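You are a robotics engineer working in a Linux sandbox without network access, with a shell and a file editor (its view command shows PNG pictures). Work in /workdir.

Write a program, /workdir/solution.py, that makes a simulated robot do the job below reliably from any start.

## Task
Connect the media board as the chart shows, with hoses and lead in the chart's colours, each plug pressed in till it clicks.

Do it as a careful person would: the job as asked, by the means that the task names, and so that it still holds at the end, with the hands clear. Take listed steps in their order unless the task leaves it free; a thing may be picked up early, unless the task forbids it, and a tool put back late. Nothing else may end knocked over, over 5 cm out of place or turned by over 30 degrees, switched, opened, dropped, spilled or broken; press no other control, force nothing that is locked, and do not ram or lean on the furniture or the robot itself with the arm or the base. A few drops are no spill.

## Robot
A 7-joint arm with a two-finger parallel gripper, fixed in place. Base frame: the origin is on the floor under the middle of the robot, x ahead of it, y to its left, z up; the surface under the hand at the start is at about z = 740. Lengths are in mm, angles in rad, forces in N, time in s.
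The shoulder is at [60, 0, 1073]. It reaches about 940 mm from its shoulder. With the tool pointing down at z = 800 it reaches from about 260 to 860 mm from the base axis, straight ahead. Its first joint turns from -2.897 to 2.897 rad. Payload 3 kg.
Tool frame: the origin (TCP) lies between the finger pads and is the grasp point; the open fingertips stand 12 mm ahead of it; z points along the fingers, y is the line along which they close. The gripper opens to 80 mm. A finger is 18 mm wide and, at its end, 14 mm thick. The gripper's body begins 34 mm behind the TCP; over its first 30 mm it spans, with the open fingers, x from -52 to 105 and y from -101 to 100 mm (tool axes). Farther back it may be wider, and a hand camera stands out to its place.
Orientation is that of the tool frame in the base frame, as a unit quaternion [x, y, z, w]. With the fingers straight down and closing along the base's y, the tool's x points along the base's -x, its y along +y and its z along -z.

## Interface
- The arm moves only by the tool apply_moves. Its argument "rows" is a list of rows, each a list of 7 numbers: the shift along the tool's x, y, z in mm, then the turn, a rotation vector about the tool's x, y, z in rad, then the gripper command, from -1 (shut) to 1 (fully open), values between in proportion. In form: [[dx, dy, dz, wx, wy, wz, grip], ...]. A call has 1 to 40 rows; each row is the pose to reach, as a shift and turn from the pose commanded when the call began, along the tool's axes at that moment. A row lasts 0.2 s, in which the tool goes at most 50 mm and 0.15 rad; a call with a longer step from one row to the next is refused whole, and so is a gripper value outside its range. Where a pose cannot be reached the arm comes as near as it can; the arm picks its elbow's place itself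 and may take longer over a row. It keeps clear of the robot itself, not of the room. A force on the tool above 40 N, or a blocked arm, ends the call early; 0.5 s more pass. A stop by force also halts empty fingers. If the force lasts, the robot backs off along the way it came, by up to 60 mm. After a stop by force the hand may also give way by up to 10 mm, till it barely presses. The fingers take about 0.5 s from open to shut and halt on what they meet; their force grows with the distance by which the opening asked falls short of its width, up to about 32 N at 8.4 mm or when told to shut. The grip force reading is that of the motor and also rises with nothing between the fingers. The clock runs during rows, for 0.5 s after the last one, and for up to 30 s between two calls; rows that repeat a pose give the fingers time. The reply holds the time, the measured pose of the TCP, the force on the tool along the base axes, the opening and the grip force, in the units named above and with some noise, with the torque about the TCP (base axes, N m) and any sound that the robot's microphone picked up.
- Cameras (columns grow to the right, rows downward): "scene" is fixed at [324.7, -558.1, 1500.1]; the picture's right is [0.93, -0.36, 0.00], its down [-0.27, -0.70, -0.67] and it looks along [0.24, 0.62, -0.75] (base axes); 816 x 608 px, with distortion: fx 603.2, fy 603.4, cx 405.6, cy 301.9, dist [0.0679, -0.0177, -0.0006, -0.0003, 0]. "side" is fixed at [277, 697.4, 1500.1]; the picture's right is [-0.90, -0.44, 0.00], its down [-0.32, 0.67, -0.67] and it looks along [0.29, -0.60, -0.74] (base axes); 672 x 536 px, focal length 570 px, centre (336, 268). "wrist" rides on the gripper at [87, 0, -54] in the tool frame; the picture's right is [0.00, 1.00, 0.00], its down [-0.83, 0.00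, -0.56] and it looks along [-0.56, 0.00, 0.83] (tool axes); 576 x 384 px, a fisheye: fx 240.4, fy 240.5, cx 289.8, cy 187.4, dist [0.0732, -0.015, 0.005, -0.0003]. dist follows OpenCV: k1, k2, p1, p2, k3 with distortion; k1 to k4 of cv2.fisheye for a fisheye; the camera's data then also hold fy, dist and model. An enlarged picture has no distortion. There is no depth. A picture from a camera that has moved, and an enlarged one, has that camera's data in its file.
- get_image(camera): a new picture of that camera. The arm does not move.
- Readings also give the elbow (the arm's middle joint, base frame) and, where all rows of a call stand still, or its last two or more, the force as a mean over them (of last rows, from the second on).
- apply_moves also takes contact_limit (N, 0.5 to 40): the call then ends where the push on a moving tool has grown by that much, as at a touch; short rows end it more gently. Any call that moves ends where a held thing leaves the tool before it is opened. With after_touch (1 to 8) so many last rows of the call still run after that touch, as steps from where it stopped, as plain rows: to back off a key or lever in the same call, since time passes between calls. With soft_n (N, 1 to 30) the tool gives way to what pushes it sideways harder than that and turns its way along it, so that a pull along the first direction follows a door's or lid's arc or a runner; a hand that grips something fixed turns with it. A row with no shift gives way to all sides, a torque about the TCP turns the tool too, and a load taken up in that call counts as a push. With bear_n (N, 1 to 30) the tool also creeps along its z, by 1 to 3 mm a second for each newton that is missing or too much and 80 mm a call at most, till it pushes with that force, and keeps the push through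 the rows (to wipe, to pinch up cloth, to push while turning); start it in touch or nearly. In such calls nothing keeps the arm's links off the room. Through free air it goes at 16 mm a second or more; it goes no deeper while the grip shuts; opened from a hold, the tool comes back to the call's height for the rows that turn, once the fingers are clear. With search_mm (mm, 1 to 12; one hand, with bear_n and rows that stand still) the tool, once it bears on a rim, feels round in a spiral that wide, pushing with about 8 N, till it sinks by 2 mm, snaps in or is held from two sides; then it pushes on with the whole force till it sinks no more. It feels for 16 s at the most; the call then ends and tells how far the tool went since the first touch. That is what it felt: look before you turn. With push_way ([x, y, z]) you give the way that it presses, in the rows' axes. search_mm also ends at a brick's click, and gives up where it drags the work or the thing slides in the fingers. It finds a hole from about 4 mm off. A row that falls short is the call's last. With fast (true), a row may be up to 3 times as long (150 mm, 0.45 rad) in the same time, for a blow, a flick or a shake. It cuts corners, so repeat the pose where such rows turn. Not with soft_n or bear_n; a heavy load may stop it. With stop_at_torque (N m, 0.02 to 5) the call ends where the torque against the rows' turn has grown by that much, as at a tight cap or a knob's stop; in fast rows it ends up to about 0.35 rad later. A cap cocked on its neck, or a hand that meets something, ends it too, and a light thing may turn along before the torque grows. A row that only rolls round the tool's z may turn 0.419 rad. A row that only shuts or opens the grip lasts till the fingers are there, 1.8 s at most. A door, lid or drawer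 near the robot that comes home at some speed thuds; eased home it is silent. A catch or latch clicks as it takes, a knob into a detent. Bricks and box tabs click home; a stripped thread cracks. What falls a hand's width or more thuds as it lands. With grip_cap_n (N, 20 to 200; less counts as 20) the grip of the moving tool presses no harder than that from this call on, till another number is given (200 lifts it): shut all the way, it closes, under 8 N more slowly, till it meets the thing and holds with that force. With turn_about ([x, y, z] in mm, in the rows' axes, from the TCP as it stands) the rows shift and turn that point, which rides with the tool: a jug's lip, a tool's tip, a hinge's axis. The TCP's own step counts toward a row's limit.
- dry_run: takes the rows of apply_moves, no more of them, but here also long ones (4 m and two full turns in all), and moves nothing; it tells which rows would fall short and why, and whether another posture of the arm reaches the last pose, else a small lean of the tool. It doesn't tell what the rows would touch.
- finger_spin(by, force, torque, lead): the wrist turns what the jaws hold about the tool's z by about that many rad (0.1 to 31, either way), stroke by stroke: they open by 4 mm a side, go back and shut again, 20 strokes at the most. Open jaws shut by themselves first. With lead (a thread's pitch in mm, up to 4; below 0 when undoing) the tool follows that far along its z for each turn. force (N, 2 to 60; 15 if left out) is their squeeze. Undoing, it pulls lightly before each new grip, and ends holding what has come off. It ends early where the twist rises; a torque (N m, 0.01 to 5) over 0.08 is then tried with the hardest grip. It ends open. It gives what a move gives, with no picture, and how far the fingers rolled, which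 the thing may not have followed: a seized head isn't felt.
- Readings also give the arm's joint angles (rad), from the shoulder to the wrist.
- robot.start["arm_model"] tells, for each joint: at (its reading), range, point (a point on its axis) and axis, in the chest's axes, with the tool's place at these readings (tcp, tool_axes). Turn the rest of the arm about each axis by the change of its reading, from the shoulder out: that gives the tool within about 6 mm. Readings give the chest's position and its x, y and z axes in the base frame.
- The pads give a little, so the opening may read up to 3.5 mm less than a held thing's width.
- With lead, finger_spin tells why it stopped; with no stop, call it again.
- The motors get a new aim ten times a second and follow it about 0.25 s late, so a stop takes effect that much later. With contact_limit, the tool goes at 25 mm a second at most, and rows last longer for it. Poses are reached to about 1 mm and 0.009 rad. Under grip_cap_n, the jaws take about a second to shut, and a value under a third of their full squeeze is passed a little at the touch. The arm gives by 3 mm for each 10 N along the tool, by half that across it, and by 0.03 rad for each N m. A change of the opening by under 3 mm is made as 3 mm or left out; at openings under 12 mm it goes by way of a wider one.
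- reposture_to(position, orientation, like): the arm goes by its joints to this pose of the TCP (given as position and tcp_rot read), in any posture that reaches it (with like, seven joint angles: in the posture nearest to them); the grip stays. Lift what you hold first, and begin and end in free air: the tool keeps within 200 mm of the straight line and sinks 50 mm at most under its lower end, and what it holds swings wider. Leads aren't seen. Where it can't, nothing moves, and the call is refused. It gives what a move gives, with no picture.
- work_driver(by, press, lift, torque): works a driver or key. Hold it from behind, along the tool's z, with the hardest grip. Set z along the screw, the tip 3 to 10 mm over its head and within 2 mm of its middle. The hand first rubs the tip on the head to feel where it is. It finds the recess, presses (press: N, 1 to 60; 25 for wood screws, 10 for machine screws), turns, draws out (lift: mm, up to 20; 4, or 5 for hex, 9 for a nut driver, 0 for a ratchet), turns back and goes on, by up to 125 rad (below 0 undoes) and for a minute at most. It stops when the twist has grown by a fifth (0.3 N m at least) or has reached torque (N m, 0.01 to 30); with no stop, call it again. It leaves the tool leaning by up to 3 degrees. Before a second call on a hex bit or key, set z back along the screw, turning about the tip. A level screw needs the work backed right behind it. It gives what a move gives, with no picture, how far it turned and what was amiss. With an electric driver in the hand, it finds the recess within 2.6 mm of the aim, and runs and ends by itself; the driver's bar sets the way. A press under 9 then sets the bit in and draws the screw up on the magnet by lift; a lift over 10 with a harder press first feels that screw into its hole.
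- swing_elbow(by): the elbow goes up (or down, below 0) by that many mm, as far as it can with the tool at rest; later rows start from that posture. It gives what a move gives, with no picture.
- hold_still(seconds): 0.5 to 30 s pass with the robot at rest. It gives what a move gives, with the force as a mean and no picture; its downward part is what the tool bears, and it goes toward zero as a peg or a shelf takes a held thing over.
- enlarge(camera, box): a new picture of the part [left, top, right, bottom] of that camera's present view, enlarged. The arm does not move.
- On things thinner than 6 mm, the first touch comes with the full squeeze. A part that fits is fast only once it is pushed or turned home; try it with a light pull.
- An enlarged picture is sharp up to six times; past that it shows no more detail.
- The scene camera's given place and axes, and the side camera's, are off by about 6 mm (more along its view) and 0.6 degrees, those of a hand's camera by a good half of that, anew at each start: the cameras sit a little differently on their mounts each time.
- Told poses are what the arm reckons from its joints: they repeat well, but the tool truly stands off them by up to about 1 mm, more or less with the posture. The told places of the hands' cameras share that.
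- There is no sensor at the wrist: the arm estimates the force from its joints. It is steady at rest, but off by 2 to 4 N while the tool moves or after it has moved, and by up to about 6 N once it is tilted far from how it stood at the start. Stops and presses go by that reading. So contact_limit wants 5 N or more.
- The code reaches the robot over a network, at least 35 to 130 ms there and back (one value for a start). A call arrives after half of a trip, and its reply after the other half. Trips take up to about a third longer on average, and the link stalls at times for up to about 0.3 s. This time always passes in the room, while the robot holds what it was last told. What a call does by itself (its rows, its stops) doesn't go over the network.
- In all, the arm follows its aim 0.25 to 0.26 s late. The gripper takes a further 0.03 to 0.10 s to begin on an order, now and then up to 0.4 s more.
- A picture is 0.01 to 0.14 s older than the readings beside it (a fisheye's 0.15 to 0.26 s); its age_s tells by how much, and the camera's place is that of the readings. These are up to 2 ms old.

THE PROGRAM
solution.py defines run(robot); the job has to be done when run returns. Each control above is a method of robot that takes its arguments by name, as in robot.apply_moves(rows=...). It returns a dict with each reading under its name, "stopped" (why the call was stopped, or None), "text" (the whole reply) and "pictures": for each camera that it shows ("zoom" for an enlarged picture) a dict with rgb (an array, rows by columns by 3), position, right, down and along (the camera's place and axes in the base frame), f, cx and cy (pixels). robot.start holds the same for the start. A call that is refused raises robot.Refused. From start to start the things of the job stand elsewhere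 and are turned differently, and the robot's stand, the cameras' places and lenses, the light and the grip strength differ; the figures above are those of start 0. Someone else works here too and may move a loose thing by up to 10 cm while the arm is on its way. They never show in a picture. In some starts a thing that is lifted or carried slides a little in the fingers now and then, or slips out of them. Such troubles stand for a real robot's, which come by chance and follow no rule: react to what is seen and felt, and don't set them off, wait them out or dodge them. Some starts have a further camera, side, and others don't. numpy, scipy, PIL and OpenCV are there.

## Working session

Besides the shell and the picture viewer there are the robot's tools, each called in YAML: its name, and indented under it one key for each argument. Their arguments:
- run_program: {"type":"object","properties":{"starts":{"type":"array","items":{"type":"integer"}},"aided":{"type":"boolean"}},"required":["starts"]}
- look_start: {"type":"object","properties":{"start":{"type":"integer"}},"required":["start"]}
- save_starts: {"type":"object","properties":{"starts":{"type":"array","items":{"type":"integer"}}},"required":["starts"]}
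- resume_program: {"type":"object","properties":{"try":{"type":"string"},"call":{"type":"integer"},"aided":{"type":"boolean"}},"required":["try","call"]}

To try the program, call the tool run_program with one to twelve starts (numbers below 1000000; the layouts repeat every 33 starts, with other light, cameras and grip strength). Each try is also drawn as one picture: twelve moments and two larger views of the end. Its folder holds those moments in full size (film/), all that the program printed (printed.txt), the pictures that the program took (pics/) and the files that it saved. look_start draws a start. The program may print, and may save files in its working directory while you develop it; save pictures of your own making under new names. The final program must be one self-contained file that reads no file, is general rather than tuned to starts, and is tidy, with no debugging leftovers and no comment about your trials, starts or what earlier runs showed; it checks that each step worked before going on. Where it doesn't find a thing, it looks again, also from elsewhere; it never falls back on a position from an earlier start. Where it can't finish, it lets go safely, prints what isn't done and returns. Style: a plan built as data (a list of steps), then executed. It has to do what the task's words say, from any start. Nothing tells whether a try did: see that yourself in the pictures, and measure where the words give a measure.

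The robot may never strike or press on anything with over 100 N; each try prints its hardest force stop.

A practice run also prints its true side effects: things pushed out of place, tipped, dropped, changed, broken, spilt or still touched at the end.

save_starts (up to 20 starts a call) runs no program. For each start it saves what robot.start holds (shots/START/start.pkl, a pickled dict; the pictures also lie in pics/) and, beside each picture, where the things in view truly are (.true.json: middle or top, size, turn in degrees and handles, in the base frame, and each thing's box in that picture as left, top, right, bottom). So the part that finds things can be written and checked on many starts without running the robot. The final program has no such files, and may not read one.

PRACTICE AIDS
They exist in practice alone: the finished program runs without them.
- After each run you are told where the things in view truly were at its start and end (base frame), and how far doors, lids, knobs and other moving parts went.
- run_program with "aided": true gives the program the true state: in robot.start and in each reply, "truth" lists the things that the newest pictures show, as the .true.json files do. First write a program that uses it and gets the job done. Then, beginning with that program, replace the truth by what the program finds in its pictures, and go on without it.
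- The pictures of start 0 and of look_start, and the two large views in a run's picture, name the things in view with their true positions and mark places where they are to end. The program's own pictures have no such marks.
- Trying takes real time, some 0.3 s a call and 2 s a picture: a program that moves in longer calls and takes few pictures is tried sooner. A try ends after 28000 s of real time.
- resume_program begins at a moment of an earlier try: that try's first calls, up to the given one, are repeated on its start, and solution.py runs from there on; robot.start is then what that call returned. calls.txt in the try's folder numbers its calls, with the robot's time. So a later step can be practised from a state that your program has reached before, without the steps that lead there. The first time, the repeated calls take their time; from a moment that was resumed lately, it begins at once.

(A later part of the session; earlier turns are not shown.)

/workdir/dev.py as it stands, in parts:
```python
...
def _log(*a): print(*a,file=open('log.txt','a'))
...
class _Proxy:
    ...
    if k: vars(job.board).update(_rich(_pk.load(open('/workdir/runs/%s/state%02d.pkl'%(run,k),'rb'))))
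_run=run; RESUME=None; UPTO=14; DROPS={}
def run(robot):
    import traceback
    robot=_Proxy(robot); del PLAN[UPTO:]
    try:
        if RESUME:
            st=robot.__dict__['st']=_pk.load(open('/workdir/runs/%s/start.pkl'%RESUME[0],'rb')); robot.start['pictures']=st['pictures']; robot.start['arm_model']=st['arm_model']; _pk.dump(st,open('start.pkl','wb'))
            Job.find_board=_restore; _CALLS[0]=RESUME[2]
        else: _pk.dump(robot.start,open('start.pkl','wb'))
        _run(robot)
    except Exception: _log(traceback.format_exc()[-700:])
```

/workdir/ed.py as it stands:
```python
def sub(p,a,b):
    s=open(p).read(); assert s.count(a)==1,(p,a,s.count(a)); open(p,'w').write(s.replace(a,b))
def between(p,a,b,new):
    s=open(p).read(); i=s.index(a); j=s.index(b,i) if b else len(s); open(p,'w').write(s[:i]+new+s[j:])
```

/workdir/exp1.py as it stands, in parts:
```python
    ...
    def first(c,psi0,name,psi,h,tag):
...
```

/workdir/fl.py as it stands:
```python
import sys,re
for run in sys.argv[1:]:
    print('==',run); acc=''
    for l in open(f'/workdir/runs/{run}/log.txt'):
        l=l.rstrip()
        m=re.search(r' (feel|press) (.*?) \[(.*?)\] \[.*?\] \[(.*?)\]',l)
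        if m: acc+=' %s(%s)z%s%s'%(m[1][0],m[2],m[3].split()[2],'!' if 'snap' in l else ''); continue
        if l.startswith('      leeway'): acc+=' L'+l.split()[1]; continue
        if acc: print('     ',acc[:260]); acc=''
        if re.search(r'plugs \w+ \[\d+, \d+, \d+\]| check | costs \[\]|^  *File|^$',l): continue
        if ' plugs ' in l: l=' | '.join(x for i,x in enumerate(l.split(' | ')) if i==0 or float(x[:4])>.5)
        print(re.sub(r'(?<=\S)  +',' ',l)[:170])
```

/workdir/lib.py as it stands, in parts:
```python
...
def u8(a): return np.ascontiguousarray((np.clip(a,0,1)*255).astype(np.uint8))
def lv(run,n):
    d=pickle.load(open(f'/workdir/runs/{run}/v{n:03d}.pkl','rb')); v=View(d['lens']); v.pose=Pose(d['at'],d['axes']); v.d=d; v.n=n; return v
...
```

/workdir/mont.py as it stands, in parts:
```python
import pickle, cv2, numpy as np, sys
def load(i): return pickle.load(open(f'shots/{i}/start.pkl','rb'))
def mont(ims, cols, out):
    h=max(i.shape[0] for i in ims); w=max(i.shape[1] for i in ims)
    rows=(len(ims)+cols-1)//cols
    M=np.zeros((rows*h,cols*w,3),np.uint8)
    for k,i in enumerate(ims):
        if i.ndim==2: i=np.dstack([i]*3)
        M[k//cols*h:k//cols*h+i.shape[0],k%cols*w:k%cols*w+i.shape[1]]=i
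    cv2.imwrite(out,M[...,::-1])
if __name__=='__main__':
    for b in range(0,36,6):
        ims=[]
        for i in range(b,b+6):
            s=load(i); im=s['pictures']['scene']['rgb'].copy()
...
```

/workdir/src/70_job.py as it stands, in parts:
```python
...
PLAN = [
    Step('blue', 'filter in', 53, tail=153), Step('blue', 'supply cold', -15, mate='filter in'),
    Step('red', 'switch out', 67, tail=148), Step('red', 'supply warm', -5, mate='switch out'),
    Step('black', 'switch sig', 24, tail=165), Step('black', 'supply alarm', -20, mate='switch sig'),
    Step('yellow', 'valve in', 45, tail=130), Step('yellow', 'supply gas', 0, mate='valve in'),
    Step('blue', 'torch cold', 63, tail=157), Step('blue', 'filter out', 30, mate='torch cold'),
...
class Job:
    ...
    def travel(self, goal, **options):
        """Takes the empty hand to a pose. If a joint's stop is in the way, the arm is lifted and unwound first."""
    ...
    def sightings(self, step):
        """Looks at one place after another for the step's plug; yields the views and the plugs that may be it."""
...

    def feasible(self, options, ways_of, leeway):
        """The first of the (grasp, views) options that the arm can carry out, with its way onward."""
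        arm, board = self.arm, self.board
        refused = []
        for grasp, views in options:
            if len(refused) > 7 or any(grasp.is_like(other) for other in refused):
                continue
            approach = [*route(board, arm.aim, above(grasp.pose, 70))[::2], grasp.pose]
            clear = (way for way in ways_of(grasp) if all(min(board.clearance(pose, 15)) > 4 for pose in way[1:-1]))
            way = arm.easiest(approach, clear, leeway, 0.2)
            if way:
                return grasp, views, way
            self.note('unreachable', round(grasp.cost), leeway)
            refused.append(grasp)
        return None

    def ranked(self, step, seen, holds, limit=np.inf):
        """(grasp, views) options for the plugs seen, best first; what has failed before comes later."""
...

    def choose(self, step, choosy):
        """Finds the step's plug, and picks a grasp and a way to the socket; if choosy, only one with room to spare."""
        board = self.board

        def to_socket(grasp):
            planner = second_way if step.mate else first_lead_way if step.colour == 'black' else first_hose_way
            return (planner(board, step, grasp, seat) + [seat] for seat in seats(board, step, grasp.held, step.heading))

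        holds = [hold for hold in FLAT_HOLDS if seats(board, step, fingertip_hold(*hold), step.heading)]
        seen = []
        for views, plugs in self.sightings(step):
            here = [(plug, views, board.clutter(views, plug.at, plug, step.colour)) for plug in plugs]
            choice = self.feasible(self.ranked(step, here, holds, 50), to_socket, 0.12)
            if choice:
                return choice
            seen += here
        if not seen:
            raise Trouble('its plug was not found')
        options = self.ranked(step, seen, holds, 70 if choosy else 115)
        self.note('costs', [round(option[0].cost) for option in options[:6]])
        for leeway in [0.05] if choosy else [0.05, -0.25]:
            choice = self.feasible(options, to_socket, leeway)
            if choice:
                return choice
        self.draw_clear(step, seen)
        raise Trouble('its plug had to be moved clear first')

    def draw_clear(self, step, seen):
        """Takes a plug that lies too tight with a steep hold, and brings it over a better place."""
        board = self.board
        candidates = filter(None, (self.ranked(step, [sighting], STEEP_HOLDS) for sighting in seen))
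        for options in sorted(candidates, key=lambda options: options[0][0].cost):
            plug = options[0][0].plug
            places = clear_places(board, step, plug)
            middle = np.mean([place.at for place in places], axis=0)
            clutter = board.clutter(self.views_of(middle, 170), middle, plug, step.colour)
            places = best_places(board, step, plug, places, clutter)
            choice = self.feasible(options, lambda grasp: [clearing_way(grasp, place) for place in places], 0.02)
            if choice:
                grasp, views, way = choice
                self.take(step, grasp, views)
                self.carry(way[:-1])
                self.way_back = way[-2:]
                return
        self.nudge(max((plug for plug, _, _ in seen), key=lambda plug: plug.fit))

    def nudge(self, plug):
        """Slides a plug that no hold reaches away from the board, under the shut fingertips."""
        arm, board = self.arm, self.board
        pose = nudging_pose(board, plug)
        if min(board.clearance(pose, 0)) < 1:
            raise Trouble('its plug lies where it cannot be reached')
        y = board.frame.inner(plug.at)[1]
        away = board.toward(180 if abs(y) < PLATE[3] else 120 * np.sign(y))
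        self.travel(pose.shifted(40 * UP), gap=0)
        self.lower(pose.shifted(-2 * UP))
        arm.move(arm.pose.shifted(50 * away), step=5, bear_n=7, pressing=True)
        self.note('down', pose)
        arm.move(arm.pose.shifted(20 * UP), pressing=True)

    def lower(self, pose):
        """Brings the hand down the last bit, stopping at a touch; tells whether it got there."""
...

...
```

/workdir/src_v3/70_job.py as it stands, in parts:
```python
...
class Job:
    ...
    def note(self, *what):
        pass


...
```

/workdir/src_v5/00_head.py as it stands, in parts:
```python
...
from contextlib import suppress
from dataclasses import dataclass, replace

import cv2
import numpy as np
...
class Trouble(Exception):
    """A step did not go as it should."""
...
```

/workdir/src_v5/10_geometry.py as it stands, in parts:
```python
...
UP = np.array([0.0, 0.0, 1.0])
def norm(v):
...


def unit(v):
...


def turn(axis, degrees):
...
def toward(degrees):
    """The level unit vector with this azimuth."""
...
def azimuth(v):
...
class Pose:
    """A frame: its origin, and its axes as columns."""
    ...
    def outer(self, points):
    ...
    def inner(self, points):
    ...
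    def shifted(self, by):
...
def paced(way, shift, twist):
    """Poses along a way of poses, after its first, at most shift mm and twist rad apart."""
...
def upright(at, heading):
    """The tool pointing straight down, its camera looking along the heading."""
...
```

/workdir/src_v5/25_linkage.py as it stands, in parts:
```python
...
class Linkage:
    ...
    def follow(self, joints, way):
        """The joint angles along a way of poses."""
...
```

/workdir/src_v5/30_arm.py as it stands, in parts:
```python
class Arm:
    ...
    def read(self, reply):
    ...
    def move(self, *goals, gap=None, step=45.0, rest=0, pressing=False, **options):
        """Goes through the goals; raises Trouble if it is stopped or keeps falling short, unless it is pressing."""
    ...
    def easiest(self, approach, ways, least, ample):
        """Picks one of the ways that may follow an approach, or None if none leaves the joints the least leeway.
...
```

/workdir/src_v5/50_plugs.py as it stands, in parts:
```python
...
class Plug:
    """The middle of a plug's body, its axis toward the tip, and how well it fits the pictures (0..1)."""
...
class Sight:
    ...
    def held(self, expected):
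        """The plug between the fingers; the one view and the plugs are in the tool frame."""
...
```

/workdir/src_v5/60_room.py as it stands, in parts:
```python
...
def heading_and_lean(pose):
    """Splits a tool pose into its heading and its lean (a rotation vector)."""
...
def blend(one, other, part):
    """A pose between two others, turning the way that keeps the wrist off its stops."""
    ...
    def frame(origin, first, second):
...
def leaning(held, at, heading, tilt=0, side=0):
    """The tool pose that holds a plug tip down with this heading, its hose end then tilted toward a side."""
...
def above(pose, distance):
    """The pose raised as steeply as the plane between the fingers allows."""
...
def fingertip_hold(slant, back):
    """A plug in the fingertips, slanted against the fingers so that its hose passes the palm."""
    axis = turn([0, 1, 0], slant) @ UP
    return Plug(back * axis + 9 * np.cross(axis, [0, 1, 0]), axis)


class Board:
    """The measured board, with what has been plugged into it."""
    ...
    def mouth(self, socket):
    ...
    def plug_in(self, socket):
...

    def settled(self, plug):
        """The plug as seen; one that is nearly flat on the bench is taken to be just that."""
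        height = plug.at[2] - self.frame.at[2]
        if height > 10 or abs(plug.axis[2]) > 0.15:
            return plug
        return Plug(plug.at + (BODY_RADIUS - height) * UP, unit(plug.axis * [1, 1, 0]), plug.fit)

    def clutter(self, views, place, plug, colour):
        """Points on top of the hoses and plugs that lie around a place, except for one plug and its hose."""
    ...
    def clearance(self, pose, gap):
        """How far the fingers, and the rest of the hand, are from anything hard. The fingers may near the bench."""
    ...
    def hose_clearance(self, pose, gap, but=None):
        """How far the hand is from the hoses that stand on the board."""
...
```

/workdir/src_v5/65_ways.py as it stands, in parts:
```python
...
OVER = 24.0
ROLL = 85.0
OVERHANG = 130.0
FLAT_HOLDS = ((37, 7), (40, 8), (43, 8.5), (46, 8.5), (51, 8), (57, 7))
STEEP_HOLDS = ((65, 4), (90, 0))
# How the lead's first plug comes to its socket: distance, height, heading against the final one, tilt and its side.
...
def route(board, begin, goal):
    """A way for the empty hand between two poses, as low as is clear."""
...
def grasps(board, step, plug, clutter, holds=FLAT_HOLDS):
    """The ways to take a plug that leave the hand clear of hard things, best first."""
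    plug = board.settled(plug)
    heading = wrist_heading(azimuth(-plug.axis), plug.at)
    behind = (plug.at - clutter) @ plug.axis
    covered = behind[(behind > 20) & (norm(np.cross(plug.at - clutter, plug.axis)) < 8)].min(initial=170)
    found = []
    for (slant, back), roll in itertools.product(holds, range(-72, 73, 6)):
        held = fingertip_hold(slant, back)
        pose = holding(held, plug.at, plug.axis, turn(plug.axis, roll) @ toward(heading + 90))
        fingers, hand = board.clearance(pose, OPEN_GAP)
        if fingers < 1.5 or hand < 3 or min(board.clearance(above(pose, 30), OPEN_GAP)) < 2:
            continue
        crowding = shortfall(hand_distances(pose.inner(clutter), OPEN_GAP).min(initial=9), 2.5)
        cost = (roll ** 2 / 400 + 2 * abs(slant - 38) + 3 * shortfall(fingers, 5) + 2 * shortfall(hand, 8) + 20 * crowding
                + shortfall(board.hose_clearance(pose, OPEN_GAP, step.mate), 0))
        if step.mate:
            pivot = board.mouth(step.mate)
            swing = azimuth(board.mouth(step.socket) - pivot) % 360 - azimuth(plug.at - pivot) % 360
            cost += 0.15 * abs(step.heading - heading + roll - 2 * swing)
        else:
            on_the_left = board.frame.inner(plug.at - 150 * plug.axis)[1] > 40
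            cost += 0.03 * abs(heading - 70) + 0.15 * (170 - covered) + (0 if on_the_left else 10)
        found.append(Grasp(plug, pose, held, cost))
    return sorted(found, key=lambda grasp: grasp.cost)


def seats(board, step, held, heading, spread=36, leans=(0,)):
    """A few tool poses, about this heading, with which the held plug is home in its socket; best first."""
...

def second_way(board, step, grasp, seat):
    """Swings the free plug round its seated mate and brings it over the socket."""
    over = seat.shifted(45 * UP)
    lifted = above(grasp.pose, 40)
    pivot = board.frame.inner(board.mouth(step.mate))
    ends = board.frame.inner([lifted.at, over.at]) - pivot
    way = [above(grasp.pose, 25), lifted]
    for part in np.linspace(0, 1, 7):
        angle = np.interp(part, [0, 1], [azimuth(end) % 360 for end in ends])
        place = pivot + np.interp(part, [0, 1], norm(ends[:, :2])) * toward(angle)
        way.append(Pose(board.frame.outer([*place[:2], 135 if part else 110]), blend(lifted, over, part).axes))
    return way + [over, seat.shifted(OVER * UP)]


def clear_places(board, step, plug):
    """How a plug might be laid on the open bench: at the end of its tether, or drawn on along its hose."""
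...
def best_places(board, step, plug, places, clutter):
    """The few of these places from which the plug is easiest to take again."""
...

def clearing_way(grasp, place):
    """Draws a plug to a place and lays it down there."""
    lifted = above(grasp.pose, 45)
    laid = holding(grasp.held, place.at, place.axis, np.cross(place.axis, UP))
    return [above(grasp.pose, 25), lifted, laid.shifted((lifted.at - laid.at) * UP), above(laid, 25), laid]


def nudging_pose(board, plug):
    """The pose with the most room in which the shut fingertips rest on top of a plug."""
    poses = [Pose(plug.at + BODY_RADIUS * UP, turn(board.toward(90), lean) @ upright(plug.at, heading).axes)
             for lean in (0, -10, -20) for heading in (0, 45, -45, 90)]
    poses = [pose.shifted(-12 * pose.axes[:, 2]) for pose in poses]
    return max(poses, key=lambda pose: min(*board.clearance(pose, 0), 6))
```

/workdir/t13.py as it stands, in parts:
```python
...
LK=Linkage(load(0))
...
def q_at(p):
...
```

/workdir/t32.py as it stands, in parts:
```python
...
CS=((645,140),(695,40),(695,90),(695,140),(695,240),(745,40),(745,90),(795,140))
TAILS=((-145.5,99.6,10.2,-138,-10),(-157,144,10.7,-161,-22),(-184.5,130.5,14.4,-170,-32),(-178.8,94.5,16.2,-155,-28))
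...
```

```bash
cd /workdir && cat > t34.py <<'E'
from t32 import *
def way3(board,step,grasp,seat,via,pw,lp):
    over = seat.shifted(45 * UP); lifted = above(grasp.pose, 40)
    pivot = board.frame.inner(board.mouth(step.mate)); ends = board.frame.inner([lifted.at, over.at]) - pivot
    way = [above(grasp.pose, 25), lifted]
    for part in np.linspace(0, 1, 7):
        angle = np.interp(part, [0, 1], [azimuth(end) % 360 for end in ends])
        place = pivot + np.interp(part, [0, 1], norm(ends[:, :2])) * toward(angle)
        way.append(Pose(board.frame.outer([*place[:2], 135 if part else 110]), turn(UP,via*np.sin(np.pi*part**pw))@blend(lifted, over, min(1,part*lp)).axes))
    return way + [over, seat.shifted(OVER * UP)]
VS=((0,1,1),(90,1,1),(105,1,1),(60,1.6,1),(75,1.6,1),(60,1,1.5),(80,1,1.5),(80,1,2))
def ev(c):
    B=Board(Pose(np.array([*c,740.]),np.eye(3))); none=np.zeros((0,3))
    for step in PLAN[:5]: B.seat(step)
    step=PLAN[5]; out=''
    for x,y,z,az,el in ((-135,90,9,-125,-8),*TAILS[:3]):
        p=Plug(B.frame.outer([x,y,z]),unit(toward(az)+np.tan(np.radians(el))*UP))
        g=grasps(B,step,p,none)[0]; s,q=q_at(p.at); q1=LK.follow(q,[*route(B,s,above(g.pose,70)),g.pose])[-1]
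        sl=np.degrees(np.arccos(g.held.axis[2]))
        out+='\n%s %d h%d sl%d '%(c,az,heading_and_lean(g.pose)[0],sl)
        seat=seats(B,step,g.held,-20)[0]
        for v in VS:
            s2=leaning(fingertip_hold(sl+9,5),B.plug_in(step.socket).at,-20); W=way3(B,step,g,seat,*v)
            Q=LK.follow(q1,[g.pose,*W,s2.shifted(OVER*UP),s2.shifted(-10*UP)])
            M=np.minimum(Q-LK.low,LK.high-Q); out+=' %3d/%d'%(100*M.min(),M.min(0).argmin()+1)
            if c==CS[0]: out+='(%d %d)'%(min(B.hose_clearance(w,15,step.mate) for w in paced(W,20,.2)),min(min(B.clearance(w,15)) for w in W[1:]))
    return out
if __name__=='__main__':
    print(VS)
    for r in mp.Pool(2).imap(ev,CS): print(r)
E
python3 t34.py
```

```text
((0, 1, 1), (90, 1, 1), (105, 1, 1), (60, 1.6, 1), (75, 1.6, 1), (60, 1, 1.5), (80, 1, 1.5), (80, 1, 2))

(645, 140) -125 h53 sl56  -58/7(15 22) -36/7(15 22) -33/6(6 22) -52/7(15 22) -42/7(13 22) -50/7(15 22) -24/7(12 22) -36/7(13 22)
(645, 140) -138 h35 sl42  -39/7(24 21)  12/7(14 21)  35/6(6 21) -39/7(21 21)  -7/7(11 21) -36/7(24 21)   7/6(7 21)  -3/6(8 21)
(645, 140) -161 h19 sl36  -22/7(24 21)  56/7(3 21)  54/6(-2 21)  17/7(9 21)  55/6(1 21)  25/6(23 21)  27/6(3 21)  27/6(3 21)
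(645, 140) -170 h26 sl36   -4/7(24 21)  56/6(-1 21)  53/2(-4 21)  57/6(4 21)  53/6(-2 21)  25/6(24 21) -22/6(11 21) -28/6(12 21)

(695, 40) -125 h53 sl56  -69/7 -26/6 -57/6 -45/7 -23/7 -33/7   2/5  -9/7
(695, 40) -138 h35 sl42  -49/7  33/6  29/6  22/7  29/6  -2/6  11/6  12/6
(695, 40) -161 h19 sl36  -31/7  44/6  45/6  43/6  44/6  27/6  27/6  27/6
(695, 40) -170 h26 sl36   28/7  46/6  47/6  45/6  46/6  22/6 -43/6 -52/6

(695, 90) -125 h53 sl56  -62/7  -1/6 -44/6 -47/7 -31/7 -36/7   0/7 -14/7
(695, 90) -138 h35 sl42  -39/7  39/6  35/6 -31/7  34/6  -2/6  15/6  15/6
(695, 90) -161 h18 sl36  -14/7  54/6  54/6  55/6  54/6  30/6  32/6  32/6
(695, 90) -170 h26 sl36   21/7  56/6  54/6  55/6  54/6  28/6  27/6 -19/6

(695, 140) -125 h53 sl56  -53/7  -8/2 -27/6 -46/7   3/2 -37/7  -5/7 -17/7
(695, 140) -138 h35 sl42  -28/7  48/6  41/6 -23/7  41/7   3/6  18/6  18/6
(695, 140) -161 h18 sl36   -3/7  61/7  60/2  38/7  61/6  34/6  35/6  35/6
(695, 140) -170 h26 sl36   20/7  56/2  53/2  59/2  55/2  32/6  34/6  34/6

(695, 240) -125 h53 sl56  -32/7   6/2 -16/2 -33/7  17/6 -34/7 -19/6 -16/7
(695, 240) -138 h35 sl42   -6/7   9/7  42/7  -3/7   8/7   9/7  27/6  27/6
(695, 240) -161 h19 sl36   13/7  33/7  44/7  25/7  35/7  46/6  45/6  44/2
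(695, 240) -170 h26 sl36   24/7  57/2  54/2  51/7  56/2  44/6  35/2  34/2

(745, 40) -125 h53 sl56  -66/7 -14/6 -44/6   3/6   1/6 -18/7 -34/6 -27/6
(745, 40) -138 h35 sl42  -38/7  40/6  37/6  43/6  37/6  17/6  21/6  21/6
(745, 40) -161 h18 sl36   10/7  50/6  50/6  49/6  50/6  36/6  37/6  38/6
(745, 40) -170 h26 sl36   50/6  51/6  52/6  51/6  52/6  34/6  37/6  37/6

(745, 90) -125 h53 sl56  -56/7  -8/2 -27/6   9/6  -1/2 -23/7 -21/6 -26/6
(745, 90) -138 h35 sl42  -24/7  47/6  41/2  28/7  43/6  18/6  24/6  24/6
(745, 90) -161 h19 sl36   13/7  60/6  58/2  60/6  60/6  39/6  41/6  41/6
(745, 90) -170 h26 sl36   43/7  55/2  53/2  57/2  55/2  37/6  40/6  40/2

(795, 140) -125 h53 sl56  -31/7 -10/2 -19/2  13/2  -4/2  -8/6 -45/6 -20/2
(795, 140) -138 h35 sl42    8/7  45/2  39/2  35/7  46/2  34/6  28/2  29/2
(795, 140) -161 h18 sl36   38/7  57/2  54/2  60/2  56/2  50/2  43/2  43/2
(795, 140) -170 h26 sl36   52/7  51/2  49/2  52/2  50/2  42/2  37/2  36/2
```

```bash
cd /workdir && python3 - <<'E'
from ed import *
W='src/65_ways.py'; J='src/70_job.py'
sub(W,'''def second_way(board, step, grasp, seat):
    """Swings the free plug round its seated mate and brings it over the socket."""''','''def second_way(board, step, grasp, seat, swerve):
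    """Swings the free plug round its seated mate and brings it over the socket.

    On the way the hand turns aside by swerve and back, which can take the wrist round its stretched posture.
    """''')
sub(W,'''        way.append(Pose(board.frame.outer([*place[:2], 135 if part else 110]), blend(lifted, over, part).axes))
    return way + [over, seat.shifted(OVER * UP)]
''','''        axes = turn(UP, swerve * np.sin(np.pi * part ** 1.6)) @ blend(lifted, over, part).axes
        way.append(Pose(board.frame.outer([*place[:2], 135 if part else 110]), axes))
    return way + [over, seat.shifted(OVER * UP)]


def ways_to_socket(board, step, grasp):
    """Yields ways from a grasp to the pose in which the plug is home, the likeliest first."""
    for seat in seats(board, step, grasp.held, step.heading):
        if step.mate:
            yield from (second_way(board, step, grasp, seat, swerve) + [seat] for swerve in (0, 75, 100))
        else:
            yield (first_lead_way if step.colour == 'black' else first_hose_way)(board, step, grasp, seat) + [seat]
''')
s=open(W).read(); i=s.index('def nudging_pose')
open(W,'w').write(s[:i]+'''def nudging_pose(board, plug):
    """The pose with the most room in which the narrowly parted fingertips sit astride a plug."""
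    heading = (azimuth(plug.axis) + 80) % 180 - 80
    poses = [Pose(plug.at, turn(plug.axis, roll) @ upright(plug.at, heading).axes) for roll in (0, 10, -10, 20, -20, 30, -30)]
    poses = [pose.shifted(-17 * pose.axes[:, 2]) for pose in poses]
    return max(poses, key=lambda pose: min(*board.clearance(pose, NUDGING_GAP), 2.5))
''')
sub(W,"OVERHANG = 130.0\n","OVERHANG = 130.0\nNUDGING_GAP = 11.0\n")
sub(J,'''        if min(board.clearance(pose, 0)) < 1:''','''        if min(board.clearance(pose, NUDGING_GAP)) < 0:''')
sub(J,"self.travel(pose.shifted(40 * UP), gap=0)","self.travel(above(pose, 40), gap=NUDGING_GAP)")
sub(J,"self.lower(pose.shifted(-2 * UP))","self.lower(above(pose, -2))")
between(J,"    def choose(self","    def draw_clear",'''    def choose(self, step, choosy):
        """Finds the step's plug, and picks a grasp and a way to the socket.

        If choosy, it wants room to spare, and of two hoses the one beside the half of the board that is filled first.
        """
        board = self.board
        to_socket = partial(ways_to_socket, board, step)
        ample = 0.45 if step.mate and step.colour == 'black' else 0.2
        holds = [hold for hold in FLAT_HOLDS if seats(board, step, fingertip_hold(*hold), step.heading)]
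        seen = []
        for views, plugs in self.sightings(step):
            here = [(plug, views, board.clutter(views, plug.at, plug, step.colour)) for plug in plugs]
            if choosy and any(board.on_the_left(plug) for plug, _, _ in seen + here):
                here = [sighting for sighting in here if board.on_the_left(sighting[0])]
            choice = self.feasible(self.ranked(step, here, holds, 50), to_socket, 0.12, ample)
            if choice:
                return choice
            seen += here
        if not seen:
            raise Trouble('its plug was not found')
        options = self.ranked(step, seen, holds, 70 if choosy else 115)
        self.note('costs', [round(option[0].cost) for option in options[:6]])
        for leeway in [0.05] if choosy else [0.05, -0.25]:
            choice = self.feasible(options, to_socket, leeway, ample)
            if choice:
                return choice
        self.draw_clear(step, seen)
        raise Trouble('its plug had to be moved clear first')

''')
sub(J,"def feasible(self, options, ways_of, leeway):","def feasible(self, options, ways_of, leeway, ample=0.2):")
sub(J,"arm.easiest(approach, clear, leeway, 0.2)","arm.easiest(approach, clear, leeway, ample)")
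sub(W,'''            on_the_left = board.frame.inner(plug.at - 150 * plug.axis)[1] > 40
''','')
sub(W,"(0 if on_the_left else 10)","(0 if board.on_the_left(plug) else 10)")
sub('src/60_room.py','''    def settled(self''','''    def on_the_left(self, plug):
        """Whether the hose of a lying plug is beside the supply half of the board."""
        return self.frame.inner(plug.at - 150 * plug.axis)[1] > 40

    def settled(self''')
sub('src/00_head.py',"from dataclasses import dataclass, replace\n","from dataclasses import dataclass, replace\nfrom functools import partial\n")
E
cat ed.py; grep -n "def draw_clear" -B3 src/70_job.py
cat > t35.py <<'E'
from t13 import *
B=Board(Pose(np.array([745,140,740.]),np.eye(3))); none=np.zeros((0,3))
for step in PLAN[:5]: B.seat(step)
step=PLAN[5]
for x,y,az in ((-92,214,72),(-108,210,85),(-112,210,85),(-130,210,95),(-110,110,-100),(-90,110,-90)):
    p=Plug(B.frame.outer([x,y,7.5]),toward(az)); G=grasps(B,step,p,none,STEEP_HOLDS); print(x,y,[round(g.cost) for g in G[:5]],[round(g.cost) for g in grasps(B,step,p,none)[:3]],B.clearance(nudging_pose(B,p),11),nudging_pose(B,p).axes[:,2])
    P=best_places(B,step,p,clear_places(B,step,p),none); print([B.frame.inner(q.at).round() for q in P])
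    for g in G[:1]:
        for q in P: print('  ',[round(min(B.clearance(w,15))) for w in clearing_way(g,q)], round(heading_and_lean(g.pose)[0]))
E
python3 t35.py
```

```text
def sub(p,a,b):
    s=open(p).read(); assert s.count(a)==1,(p,a,s.count(a)); open(p,'w').write(s.replace(a,b))
def between(p,a,b,new):
    s=open(p).read(); i=s.index(a); j=s.index(b,i) if b else len(s); open(p,'w').write(s[:i]+new+s[j:])
187-        self.draw_clear(step, seen)
188-        raise Trouble('its plug had to be moved clear first')
189-
190:    def draw_clear(self, step, seen):
-92 214 [] [] (np.float64(1.2884913244274263), np.float64(20.88028918421992)) [ 0.33 -0.11 -0.94]
[array([-206.,  167.,    9.]), array([-214.,  145.,    9.]), array([-195.,  188.,    9.])]
-108 210 [130, 131] [] (np.float64(5.002526733836875), np.float64(6.5)) [ 0.  0. -1.]
[array([-206.,  167.,    9.]), array([-214.,  145.,    9.]), array([-195.,  188.,    9.])]
   [18, 22, 22, 22, 11] -95
   [18, 22, 22, 22, 11] -95
   [18, 22, 22, 22, 11] -95
-112 210 [124, 131, 135] [] (np.float64(7.397074426419895), np.float64(6.5)) [ 0.  0. -1.]
[array([-206.,  167.,    9.]), array([-214.,  145.,    9.]), array([-195.,  188.,    9.])]
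   [22, 22, 22, 22, 11] -95
   [22, 22, 22, 22, 11] -95
   [22, 22, 22, 22, 11] -95
-130 210 [122, 123, 124, 131] [] (np.float64(17.5), np.float64(11.502905836325287)) [ 0.  0. -1.]
[array([-206.,  167.,    9.]), array([-195.,  188.,    9.]), array([-214.,  145.,    9.])]
   [22, 22, 22, 22, 11] -85
   [22, 22, 22, 22, 11] -85
   [22, 22, 22, 22, 11] -85
-110 110 [63, 69, 71, 110, 111] [53] (np.float64(9.472997619165689), np.float64(6.51288477862316)) [ 0.  0. -1.]
[array([-214.,  145.,    9.]), array([-206.,  167.,    9.]), array([-220.,  122.,    9.])]
   [19, 22, 22, 22, 8] 79
   [19, 22, 22, 22, 8] 79
   [19, 22, 22, 22, 8] 79
-90 110 [] [] (np.float64(4.191584639716318), np.float64(15.932697276065841)) [ 0.34  0.   -0.94]
[array([-214.,  145.,    9.]), array([-206.,  167.,    9.]), array([-220.,  122.,    9.])]
```

```bash
cd /workdir && python3 - <<'E'
from ed import *
W='src/65_ways.py'; J='src/70_job.py'
sub(W,"STEEP_HOLDS = ((65, 4), (90, 0))","STEEP_HOLDS = ((65, 4), (90, 0), (-90, 0))")
sub(W,"turn(plug.axis, roll) @ toward(heading + 90))","turn(plug.axis, roll) @ toward(heading + 90 * np.sign(slant)))")
sub(W,"2 * abs(slant - 38)","2 * abs(abs(slant) - 38)")
sub(W,"np.cross(place.axis, UP))","np.cross(place.axis, UP) * np.sign(grasp.held.axis[0]))")
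sub('src/60_room.py',"back * axis + 9 * np.cross(axis, [0, 1, 0])","back * axis + 9 * np.cross(axis, [0, np.sign(slant), 0])")
E
sed -i 's/for g in G\[:1\]/for g in G[:3]/; s/for q in P: print/for q in P[:1]: print/' t35.py; python3 t35.py | grep -v array; ./b.sh "RESUME=('031_start43',5,185)" UPTO=6 MAXTR=6
```

```text
-92 214 [] [] (np.float64(1.2884913244274263), np.float64(20.88028918421992)) [ 0.33 -0.11 -0.94]
-108 210 [130, 130, 131, 131] [] (np.float64(5.002526733836875), np.float64(6.5)) [ 0.  0. -1.]
   [18, 22, 22, 22, 11] -95
   [18, 22, 22, 22, 11] 85
   [21, 22, 22, 22, 11] -95
-112 210 [124, 124, 131, 131, 135] [] (np.float64(7.397074426419895), np.float64(6.5)) [ 0.  0. -1.]
   [22, 22, 22, 22, 11] -95
   [22, 22, 22, 22, 11] 85
   [22, 22, 22, 22, 11] -95
-130 210 [122, 122, 123, 123, 124] [] (np.float64(17.5), np.float64(11.502905836325287)) [ 0.  0. -1.]
   [22, 22, 22, 22, 11] -85
   [22, 22, 22, 22, 11] 95
   [22, 22, 22, 22, 11] -85
-110 110 [63, 69, 71, 110, 110] [53] (np.float64(9.472997619165689), np.float64(6.51288477862316)) [ 0.  0. -1.]
   [19, 22, 22, 22, 8] 79
   [22, 22, 22, 22, 8] 77
   [13, 21, 22, 22, 8] 80
-90 110 [] [] (np.float64(4.191584639716318), np.float64(15.932697276065841)) [ 0.34  0.   -0.94]
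```

resume_program:
  try: "031_start43"
  call: 185

```text
start 43: the program ran to its end; ended at 453 s after 122 calls; force stops 2, the hardest at 40 N; side effects: mb black6 b is still touched; picture: runs/035_start43/film.png
truly, at the start (base frame, mm): blue hose middle [490.0, -107.0, 744.0]; blue hose plug middle [506.0, 42.0, 747.0], turned 173.0 degrees; blue hose plug middle [473.0, -255.0, 747.0], turned 172.0 degrees; blue hose middle [591.0, 352.0, 744.0]; blue hose plug middle [594.0, 501.0, 747.0], turned 178.0 degrees; blue hose plug middle [588.0, 202.0, 747.0], turned 177.0 degrees; red hose middle [475.0, 314.0, 744.0]; red hose plug middle [481.0, 464.0, 747.0], turned 180.0 degrees; red hose plug middle [469.0, 165.0, 747.0], turned 179.0 degrees; red hose middle [640.0, -114.0, 746.0]; red hose plug middle [585.0, 25.0, 748.0], turned -68.0 degrees; red hose plug middle [694.0, -253.0, 747.0], turned -164.0 degrees; yellow hose middle [515.0, 348.0, 744.0]; yellow hose plug middle [518.0, 497.0, 747.0], turned 179.0 degrees; yellow hose plug middle [512.0, 198.0, 747.0], turned 179.0 degrees; yellow hose middle [550.0, 19.0, 744.0]
truly, at the end (base frame, mm): blue hose middle [490.0, -107.0, 744.0]; blue hose plug middle [506.0, 42.0, 747.0], turned 172.0 degrees; blue hose plug middle [473.0, -255.0, 747.0], turned 171.0 degrees; blue hose middle [798.0, 256.0, 879.0]; blue hose plug middle [798.0, 188.0, 803.0], turned 54.0 degrees; blue hose plug middle [798.0, 318.0, 803.0], turned -149.0 degrees; red hose middle [750.0, 243.0, 875.0]; red hose plug middle [745.0, 162.0, 803.0], turned 67.0 degrees; red hose plug middle [757.0, 318.0, 803.0], turned -140.0 degrees; red hose middle [656.0, -112.0, 744.0]; red hose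 plug middle [619.0, 33.0, 747.0], turned -172.0 degrees; red hose plug middle [695.0, -256.0, 747.0], turned -169.0 degrees; yellow hose middle [521.0, 348.0, 744.0]; yellow hose plug middle [517.0, 497.0, 747.0], turned 175.0 degrees; yellow hose plug middle [533.0, 199.0, 747.0], turned -177.0 degrees; yellow hose middle [549.0, 19.0, 744.0]
supply alarm: its plug had to be moved clear first.
supply alarm: its plug had to be moved clear first.
supply alarm: its plug had to be moved clear first.
supply alarm: its plug had to be moved clear first.
supply alarm: its plug had to be moved clear first.
supply alarm: its plug had to be moved clear first.
```

```bash
cd /workdir && python3 fl.py 035_start43; python3 - <<'E'
from lib import *
ims=[]
import glob
F=sorted(glob.glob('runs/035_start43/v*.pkl')); print(len(F))
for n in (1,5,9,13,17,21):
    if n<len(F): ims.append(cv2.resize(u8(lv('035_start43',n).rgb),(420,420)))
while len(ims)<6: ims.append(ims[0]*0)
cv2.imwrite('/tmp/a.png',np.vstack([np.hstack(ims[:3]),np.hstack(ims[3:])])[...,::-1])
E
```

```text
== 035_start43
290.5 board [744.8 139.4 740.5] [-2.3 2. 1.3]
299.6 plugs black [0, 1] 0.45 [-107.7 185.3 23.8] 8 -51
303.6 plugs black [2, 3] 0.63 [-91.7 213.4 9.4] 72 -12 | 0.57 [-43.8 180. 43.5] -171 -3
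313.4 down err [-33.7 -1. -4.5] [15.3 1.4 17.9] [] [ 0.7 0.8 -0.2 1.9 -1. 0.3 0.2]
314.2 TROUBLE supply alarm its plug had to be moved clear first 10.8
   !! 315.2 apply_moves stopped in row 1: the force on the tool passed its limit at 40 N (the readings are from after the stop); the commanded pose is now the measured on
321.2 plugs black [4, 5] 0.46 [-98.8 173.9 12.8] -44 -26
325.5 plugs black [6, 7] 0.67 [-95.4 211.6 7.3] 78 0 | 0.51 [-93.6 172.4 7.1] -76 2
335.0 down err [-40. 0.5 -4.8] [11.4 -0.5 9.2] ['stops so far: 1, the hardest at 40 N'] [ 0.7 0.7 -0.1 1.9 -0.7 0.3 -0.1]
335.9 TROUBLE supply alarm its plug had to be moved clear first 10.8
   !! 337.2 apply_moves stopped in row 1: the force on the tool passed its limit at 40 N (the readings are from after the stop); the commanded pose is now the measured on
343.2 plugs black [8, 9] 0.49 [-107.5 183.9 17.6] -4 -37
347.5 plugs black [10, 11] 0.71 [-100.8 213.9 7.5] 83 -1
357.1 down err [-45.1 2.1 -0.8] [4.5 0.4 8.8] ['stops so far: 2, the hardest at 40 N'] [ 0.6 0.7 0. 1.9 -0.4 0.4 -0.6]
357.9 TROUBLE supply alarm its plug had to be moved clear first 10.8
365.0 plugs black [12, 13] 0.49 [-109.5 205.6 7.2] -100 -2
369.2 plugs black [14, 15] 0.72 [-106.5 214.9 7.8] 85 0
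378.7 down err [-47.2 0.5 -0.8] [ 4.8 -1.7 5.4] ['stops so far: 2, the hardest at 40 N'] [ 0.5 0.7 0.1 1.8 -0.2 0.6 -0.8]
379.5 TROUBLE supply alarm its plug had to be moved clear first 10.8
386.6 plugs black [16, 17] 0.48 [-122.1 195.8 9.6] -87 -13
390.7 plugs black [18, 19] 0.73 [-117.7 205.6 6.7] 90 0
396.0 unreachable 124 0.02
       L0.97
399.9 near 0.74 124 91 90
403.6 down err [-0.5 -0. 0.8] [-0.8 -1.3 3. ] ['stops so far: 2, the hardest at 40 N'] [ 0.6 0.8 -0. 1.8 -0.3 0.4 -0.8]
407.6 TROUBLE supply alarm its plug had to be moved clear first 14.0
437.1 plugs black [29, 30] 0.72 [-152.4 185.2 7.6] 117 -2 | 0.51 [-158. 167.1 21.2] -6 -55
       L0.95
446.0 near 0.68 84 -60 65
   !! 450.1 apply_moves stopped in row 3: the force on the tool changed by as much as was asked; the commanded pose now lies on the row's line, as far along as the tool g
450.1 down err [-0.7 -0.4 3.2] [-0.5 1.6 3.1] ['stops so far: 2, the hardest at 40 N', "stopped in row 3: the force on the tool changed by as much as was asked; the comma
453.2 TROUBLE supply alarm its plug had to be moved clear first 14.3
uble('its plug had to be moved clear first')
<run_path>.Trouble: its plug had to be moved clear first
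During handling of the above exception, another exception occurred:
Traceback (most recent call last):
RuntimeError: enough
34
```

View /tmp/a.png

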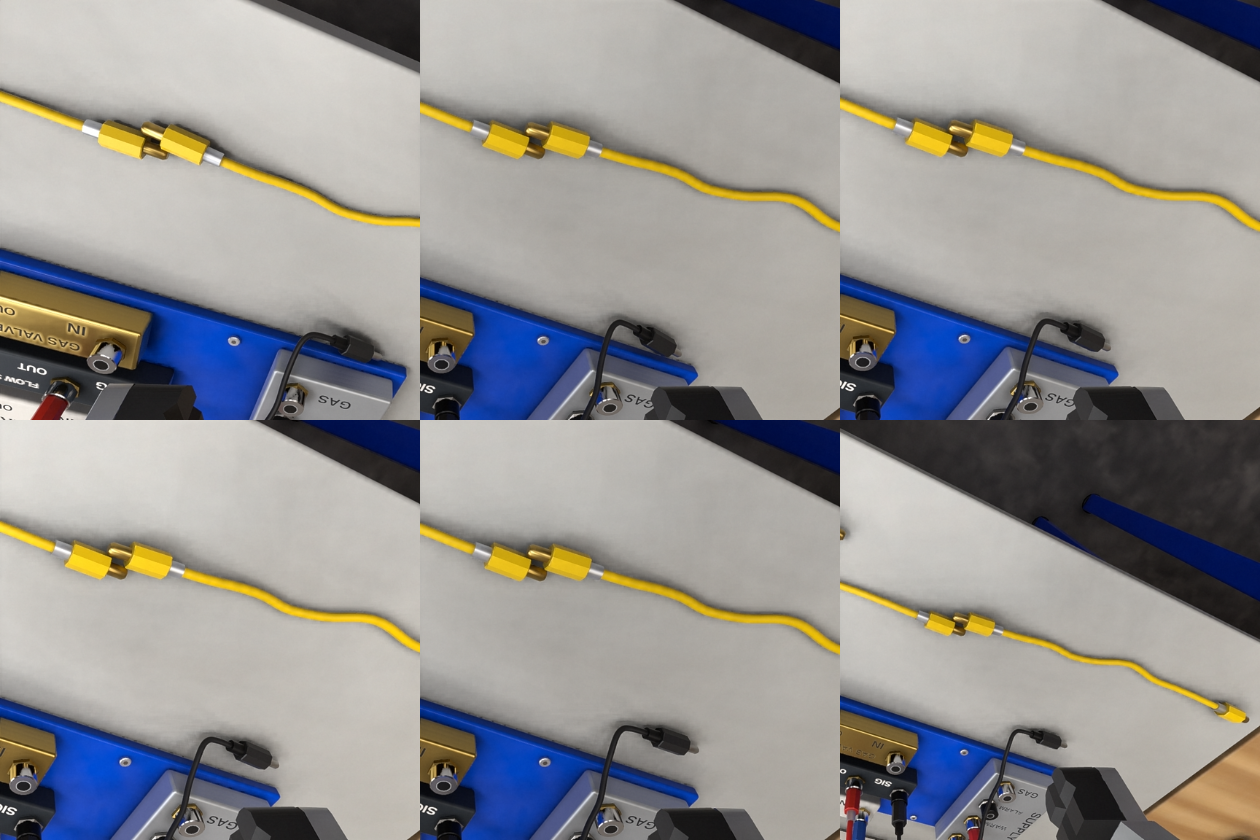

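```bash
cd /workdir && python3 - <<'E'
from ed import *
W='src/65_ways.py'; J='src/70_job.py'
sub(J,'''        arm.move(arm.pose.shifted(50 * away), step=5, bear_n=7, pressing=True)
''','''        arm.move(arm.aim.shifted(50 * away), step=5, contact_limit=15, pressing=True)
''')
sub(J,'''        arm.move(arm.pose.shifted(20 * UP), pressing=True)
''','''        arm.move(above(arm.aim, 25))
''')
sub(J,"under the shut fingertips","under the fingertips")
sub(W,'''def clearing_way(grasp, place):
    """Draws a plug to a place and lays it down there."""
    lifted = above(grasp.pose, 45)''','''def clearing_way(step, grasp, place):
    """Draws a plug to a place and lays it down there. A tethered one goes high, to lift its hose off the sockets."""
    lifted = above(grasp.pose, 100 if step.mate else 45)''')
sub(J,"clearing_way(grasp, place)","clearing_way(step, grasp, place)")
E
./b.sh "RESUME=('031_start43',5,185)" UPTO=6 MAXTR=12
```

```text
(no output)
```

resume_program:
  try: "031_start43"
  call: 185

```text
start 43: the program ran to its end; ended at 645 s after 270 calls; force stops 0; side effects: none; picture: runs/036_start43/film.png
truly, at the start (base frame, mm): blue hose middle [490.0, -107.0, 744.0]; blue hose plug middle [506.0, 42.0, 747.0], turned 173.0 degrees; blue hose plug middle [473.0, -255.0, 747.0], turned 172.0 degrees; blue hose middle [591.0, 352.0, 744.0]; blue hose plug middle [594.0, 501.0, 747.0], turned 178.0 degrees; blue hose plug middle [588.0, 202.0, 747.0], turned 177.0 degrees; red hose middle [475.0, 314.0, 744.0]; red hose plug middle [481.0, 464.0, 747.0], turned 180.0 degrees; red hose plug middle [469.0, 165.0, 747.0], turned 179.0 degrees; red hose middle [640.0, -114.0, 746.0]; red hose plug middle [585.0, 25.0, 748.0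], turned -68.0 degrees; red hose plug middle [694.0, -253.0, 747.0], turned -164.0 degrees; yellow hose middle [515.0, 348.0, 744.0]; yellow hose plug middle [518.0, 497.0, 747.0], turned 179.0 degrees; yellow hose plug middle [512.0, 198.0, 747.0], turned 179.0 degrees; yellow hose middle [550.0, 19.0, 744.0]
truly, at the end (base frame, mm): blue hose middle [490.0, -107.0, 744.0]; blue hose plug middle [506.0, 42.0, 747.0], turned 172.0 degrees; blue hose plug middle [473.0, -255.0, 747.0], turned 171.0 degrees; blue hose middle [798.0, 256.0, 879.0]; blue hose plug middle [798.0, 188.0, 803.0], turned 54.0 degrees; blue hose plug middle [798.0, 318.0, 803.0], turned -149.0 degrees; red hose middle [755.0, 244.0, 874.0]; red hose plug middle [745.0, 162.0, 803.0], turned 67.0 degrees; red hose plug middle [757.0, 318.0, 803.0], turned -140.0 degrees; red hose middle [656.0, -112.0, 744.0]; red hose plug middle [619.0, 33.0, 747.0], turned -172.0 degrees; red hose plug middle [695.0, -256.0, 747.0], turned -169.0 degrees; yellow hose middle [533.0, 344.0, 744.0]; yellow hose plug middle [520.0, 493.0, 747.0], turned -179.0 degrees; yellow hose plug middle [535.0, 194.0, 747.0], turned 175.0 degrees; yellow hose middle [549.0, 19.0, 744.0]
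supply alarm: its plug had to be moved clear first.
supply alarm: its plug had to be moved clear first.
supply alarm: its plug had to be moved clear first.
supply alarm: its plug had to be moved clear first.
supply alarm: its plug had to be moved clear first.
supply alarm: its plug had to be moved clear first.
supply alarm: the fingers did not get the plug.
supply alarm: its plug had to be moved clear first.
supply alarm: its plug had to be moved clear first.
supply alarm: its plug had to be moved clear first.
supply alarm: its plug had to be moved clear first.
All plugs have clicked and are home.
```

```bash
cd /workdir && python3 fl.py 036_start43 | cut -c1-130
```

```text
== 036_start43
290.5 board [744.8 139.4 740.5] [-2.3 2. 1.3]
299.5 plugs black [0, 1] 0.47 [-105. 186.2 21.6] 9 -50
303.6 plugs black [2, 3] 0.64 [-92.2 213.3 10.2] 72 -13 | 0.56 [-44.6 180. 43.7] -170 -4
313.6 down err [-48.4 0.7 -2. ] [ 1. -1.2 -1.4] [] [ 0.8 0.7 -0.2 1.9 -1. 0.3 0.2]
314.4 TROUBLE supply alarm its plug had to be moved clear first 10.8
321.7 plugs black [4, 5] 0.52 [-94.5 185.2 6.4] -79 1
326.0 plugs black [6, 7] 0.67 [-92. 211.6 7.6] 77 1 | 0.52 [-94. 183.4 6.2] -77 -2
   !! 333.2 apply_moves stopped in row 3: the force on the tool changed by as much as was asked; the commanded pose now lies on th
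335.9 down err [-49.8 0. 0. ] [ 1.3 -0.8 -1.1] [] [ 0.7 0.7 -0.1 1.9 -0.6 0.3 -0.1]
336.9 TROUBLE supply alarm its plug had to be moved clear first 10.8
343.8 plugs black [8, 9] 0.50 [-93.6 183.6 6.4] -79 7
348.1 plugs black [10, 11] 0.67 [-91.6 212.3 7.2] 76 1 | 0.53 [-93.8 183.5 5.8] -76 -3
   !! 355.2 apply_moves stopped in row 3: the force on the tool changed by as much as was asked; the commanded pose now lies on th
358.0 down err [-50.6 0.9 0.1] [ 0.8 0.1 -1.7] [] [ 0.7 0.7 -0.2 1.9 -0.6 0.3 -0.2]
358.8 TROUBLE supply alarm its plug had to be moved clear first 10.8
365.6 plugs black [12, 13] 0.51 [-95.4 197. 5.3] 113 3
369.9 plugs black [14, 15] 0.65 [-94.3 212.2 8.2] 75 -1
379.6 down err [-48.9 0.8 -2.3] [ 2. -0.7 -1.2] [] [ 0.8 0.7 -0.2 1.9 -0.5 0.3 -0.2]
380.4 TROUBLE supply alarm its plug had to be moved clear first 10.8
387.4 plugs black [16, 17] 0.49 [-104.5 183.1 17.9] -1 -44
391.9 plugs black [18, 19] 0.66 [-96.8 212.3 8.2] 77 -1
402.0 down err [-49. -0.5 -0.7] [ 1.7 -1.1 3.8] [] [ 0.7 0.7 -0.1 1.9 -0.2 0.4 -0.6]
402.7 TROUBLE supply alarm its plug had to be moved clear first 10.8
427.2 plugs black [26, 27] 0.47 [-98.2 184. 7.2] -68 1
431.4 plugs black [28, 29] 0.68 [-100.2 216.8 8.2] 78 0
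441.2 down err [-50. -0. -1.5] [ 1.9 -0.2 0.8] [] [ 0.6 0.7 -0. 1.9 -0.3 0.4 -0.5]
442.0 TROUBLE supply alarm its plug had to be moved clear first 10.8
448.7 plugs black [30, 31] 0.44 [-135.1 172.9 49. ] 74 -25
452.8 plugs black [32, 33] 0.71 [-107.1 215. 8. ] 84 0
457.9 unreachable 131 0.02
       L0.89
461.7 near 0.66 131 85 90
   !! 464.6 apply_moves stopped in row 4: the force on the tool changed by as much as was asked; the commanded pose now lies on th
464.6 NOTE lower err [-1.6 -0.5 3.5] [ 0.4 0.5 -0.1] [-0.15, 0.14, 0.06]
   !! 465.7 apply_moves stopped in row 2: the force on the tool changed by as much as was asked; the commanded pose now lies on th
465.7 down err [-1. -0.1 3.6] [0.2 0.7 0.6] ["stopped in row 2: the force on the tool changed by as much as was asked; the command
466.7 TROUBLE supply alarm the fingers did not get the plug 0.0
474.4 plugs black [37, 38] 0.50 [-104.1 204.4 6.3] -114 0
478.6 plugs black [39, 40] 0.70 [-101.7 215.5 7.8] 80 0
488.4 down err [-49.5 0.1 -2.7] [ 1.1 -1. 0.8] [] [ 0.7 0.7 -0.1 1.9 -0.2 0.4 -0.6]
489.2 TROUBLE supply alarm its plug had to be moved clear first 10.8
496.1 plugs black [41, 42] 0.45 [-143.5 165.6 57.5] 27 -52
500.4 plugs black [43, 44] 0.72 [-109.1 213.4 6.5] 86 0
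505.5 unreachable 145 0.02
       L0.99
509.3 near 0.73 165 87 90
513.2 down err [-0. 0.5 0.8] [1.3 0.2 0.9] [] [ 0.7 0.8 -0.2 1.8 0. 0.4 -0.9]
518.0 TROUBLE supply alarm its plug had to be moved clear first 14.0
530.6 plugs black [48, 49] 0.74 [-149.8 178.1 8.6] 115 -1 | 0.54 [-160.5 173.4 22.3] 59 -45
       L0.95
539.6 near 0.67 91 -62 65
   !! 543.9 apply_moves stopped in row 3: the force on the tool changed by as much as was asked; the commanded pose now lies on th
543.9 down err [-0.3 -0.7 3.3] [-0.2 1.7 1. ] ["stopped in row 3: the force on the tool changed by as much as was asked; the comma
547.9 TROUBLE supply alarm its plug had to be moved clear first 14.3
575.9 plugs black [59, 60] 0.75 [-149.8 180.5 8.3] 116 -4 | 0.54 [-158.2 170.1 22.4] 25 -45
       L0.95
584.7 near 0.68 88 -61 65
588.5 down err [-0.1 0.6 3.3] [-1.2 0.7 7.5] [] [0.4 0.7 0.1 1.9 0.9 0.5 0.7]
592.4 TROUBLE supply alarm its plug had to be moved clear first 14.3
603.4 plugs black [64, 65] 0.75 [-153.2 188.6 11.7] 119 -20 | 0.51 [-152.1 175.8 20.6] 15 -49
603.4 costs [58, 58, 59, 60, 60, 61]
       L0.59
607.6 near 0.71 58 -47 46
611.4 down err [-0.6 -0.3 1.5] [ 1.3 -0.1 2.3] [] [0.4 0.7 0.1 2. 1.2 0.4 0.3]
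616.1 held v67 fit 0.64 tip along 0.6 n 0.0 y -0.7 pitch -0.5 gap 14.3 [ 1.3 1.1 -0.9 1.8 0.1 0.2 1.1]
       L0.55
616.1 seat -20 [-0. -0.] [ 6.8 22. ] 28.0 [0. 0.]
       f(0 0)z-4. p(18 0 0)z-13.3!
625.2 DONE supply alarm wall 464 call 439
```

```bash
cd /workdir && python3 - <<'E'
from ed import *
sub('src/70_job.py',"self.lower(above(pose, -2))","self.lower(above(pose, -3.5))")
sub('dev.py',"    robot=_Proxy(robot); del PLAN[UPTO:]\n","""    robot=_Proxy(robot); del PLAN[UPTO:]
    if NDROPS:
        R=np.random.default_rng(int(robot.start['pictures']['scene']['rgb'].sum()))
        DROPS.update({int(k):round(R.uniform(.15,.95),2) for k in R.choice(UPTO,NDROPS,replace=False)}); _log('NOTE drops',DROPS)
""")
sub('dev.py',"UPTO=14; DROPS={}","UPTO=14; DROPS={}; NDROPS=0")
E
./b.sh NDROPS=3 MAXTR=14
```

```text
(no output)
```

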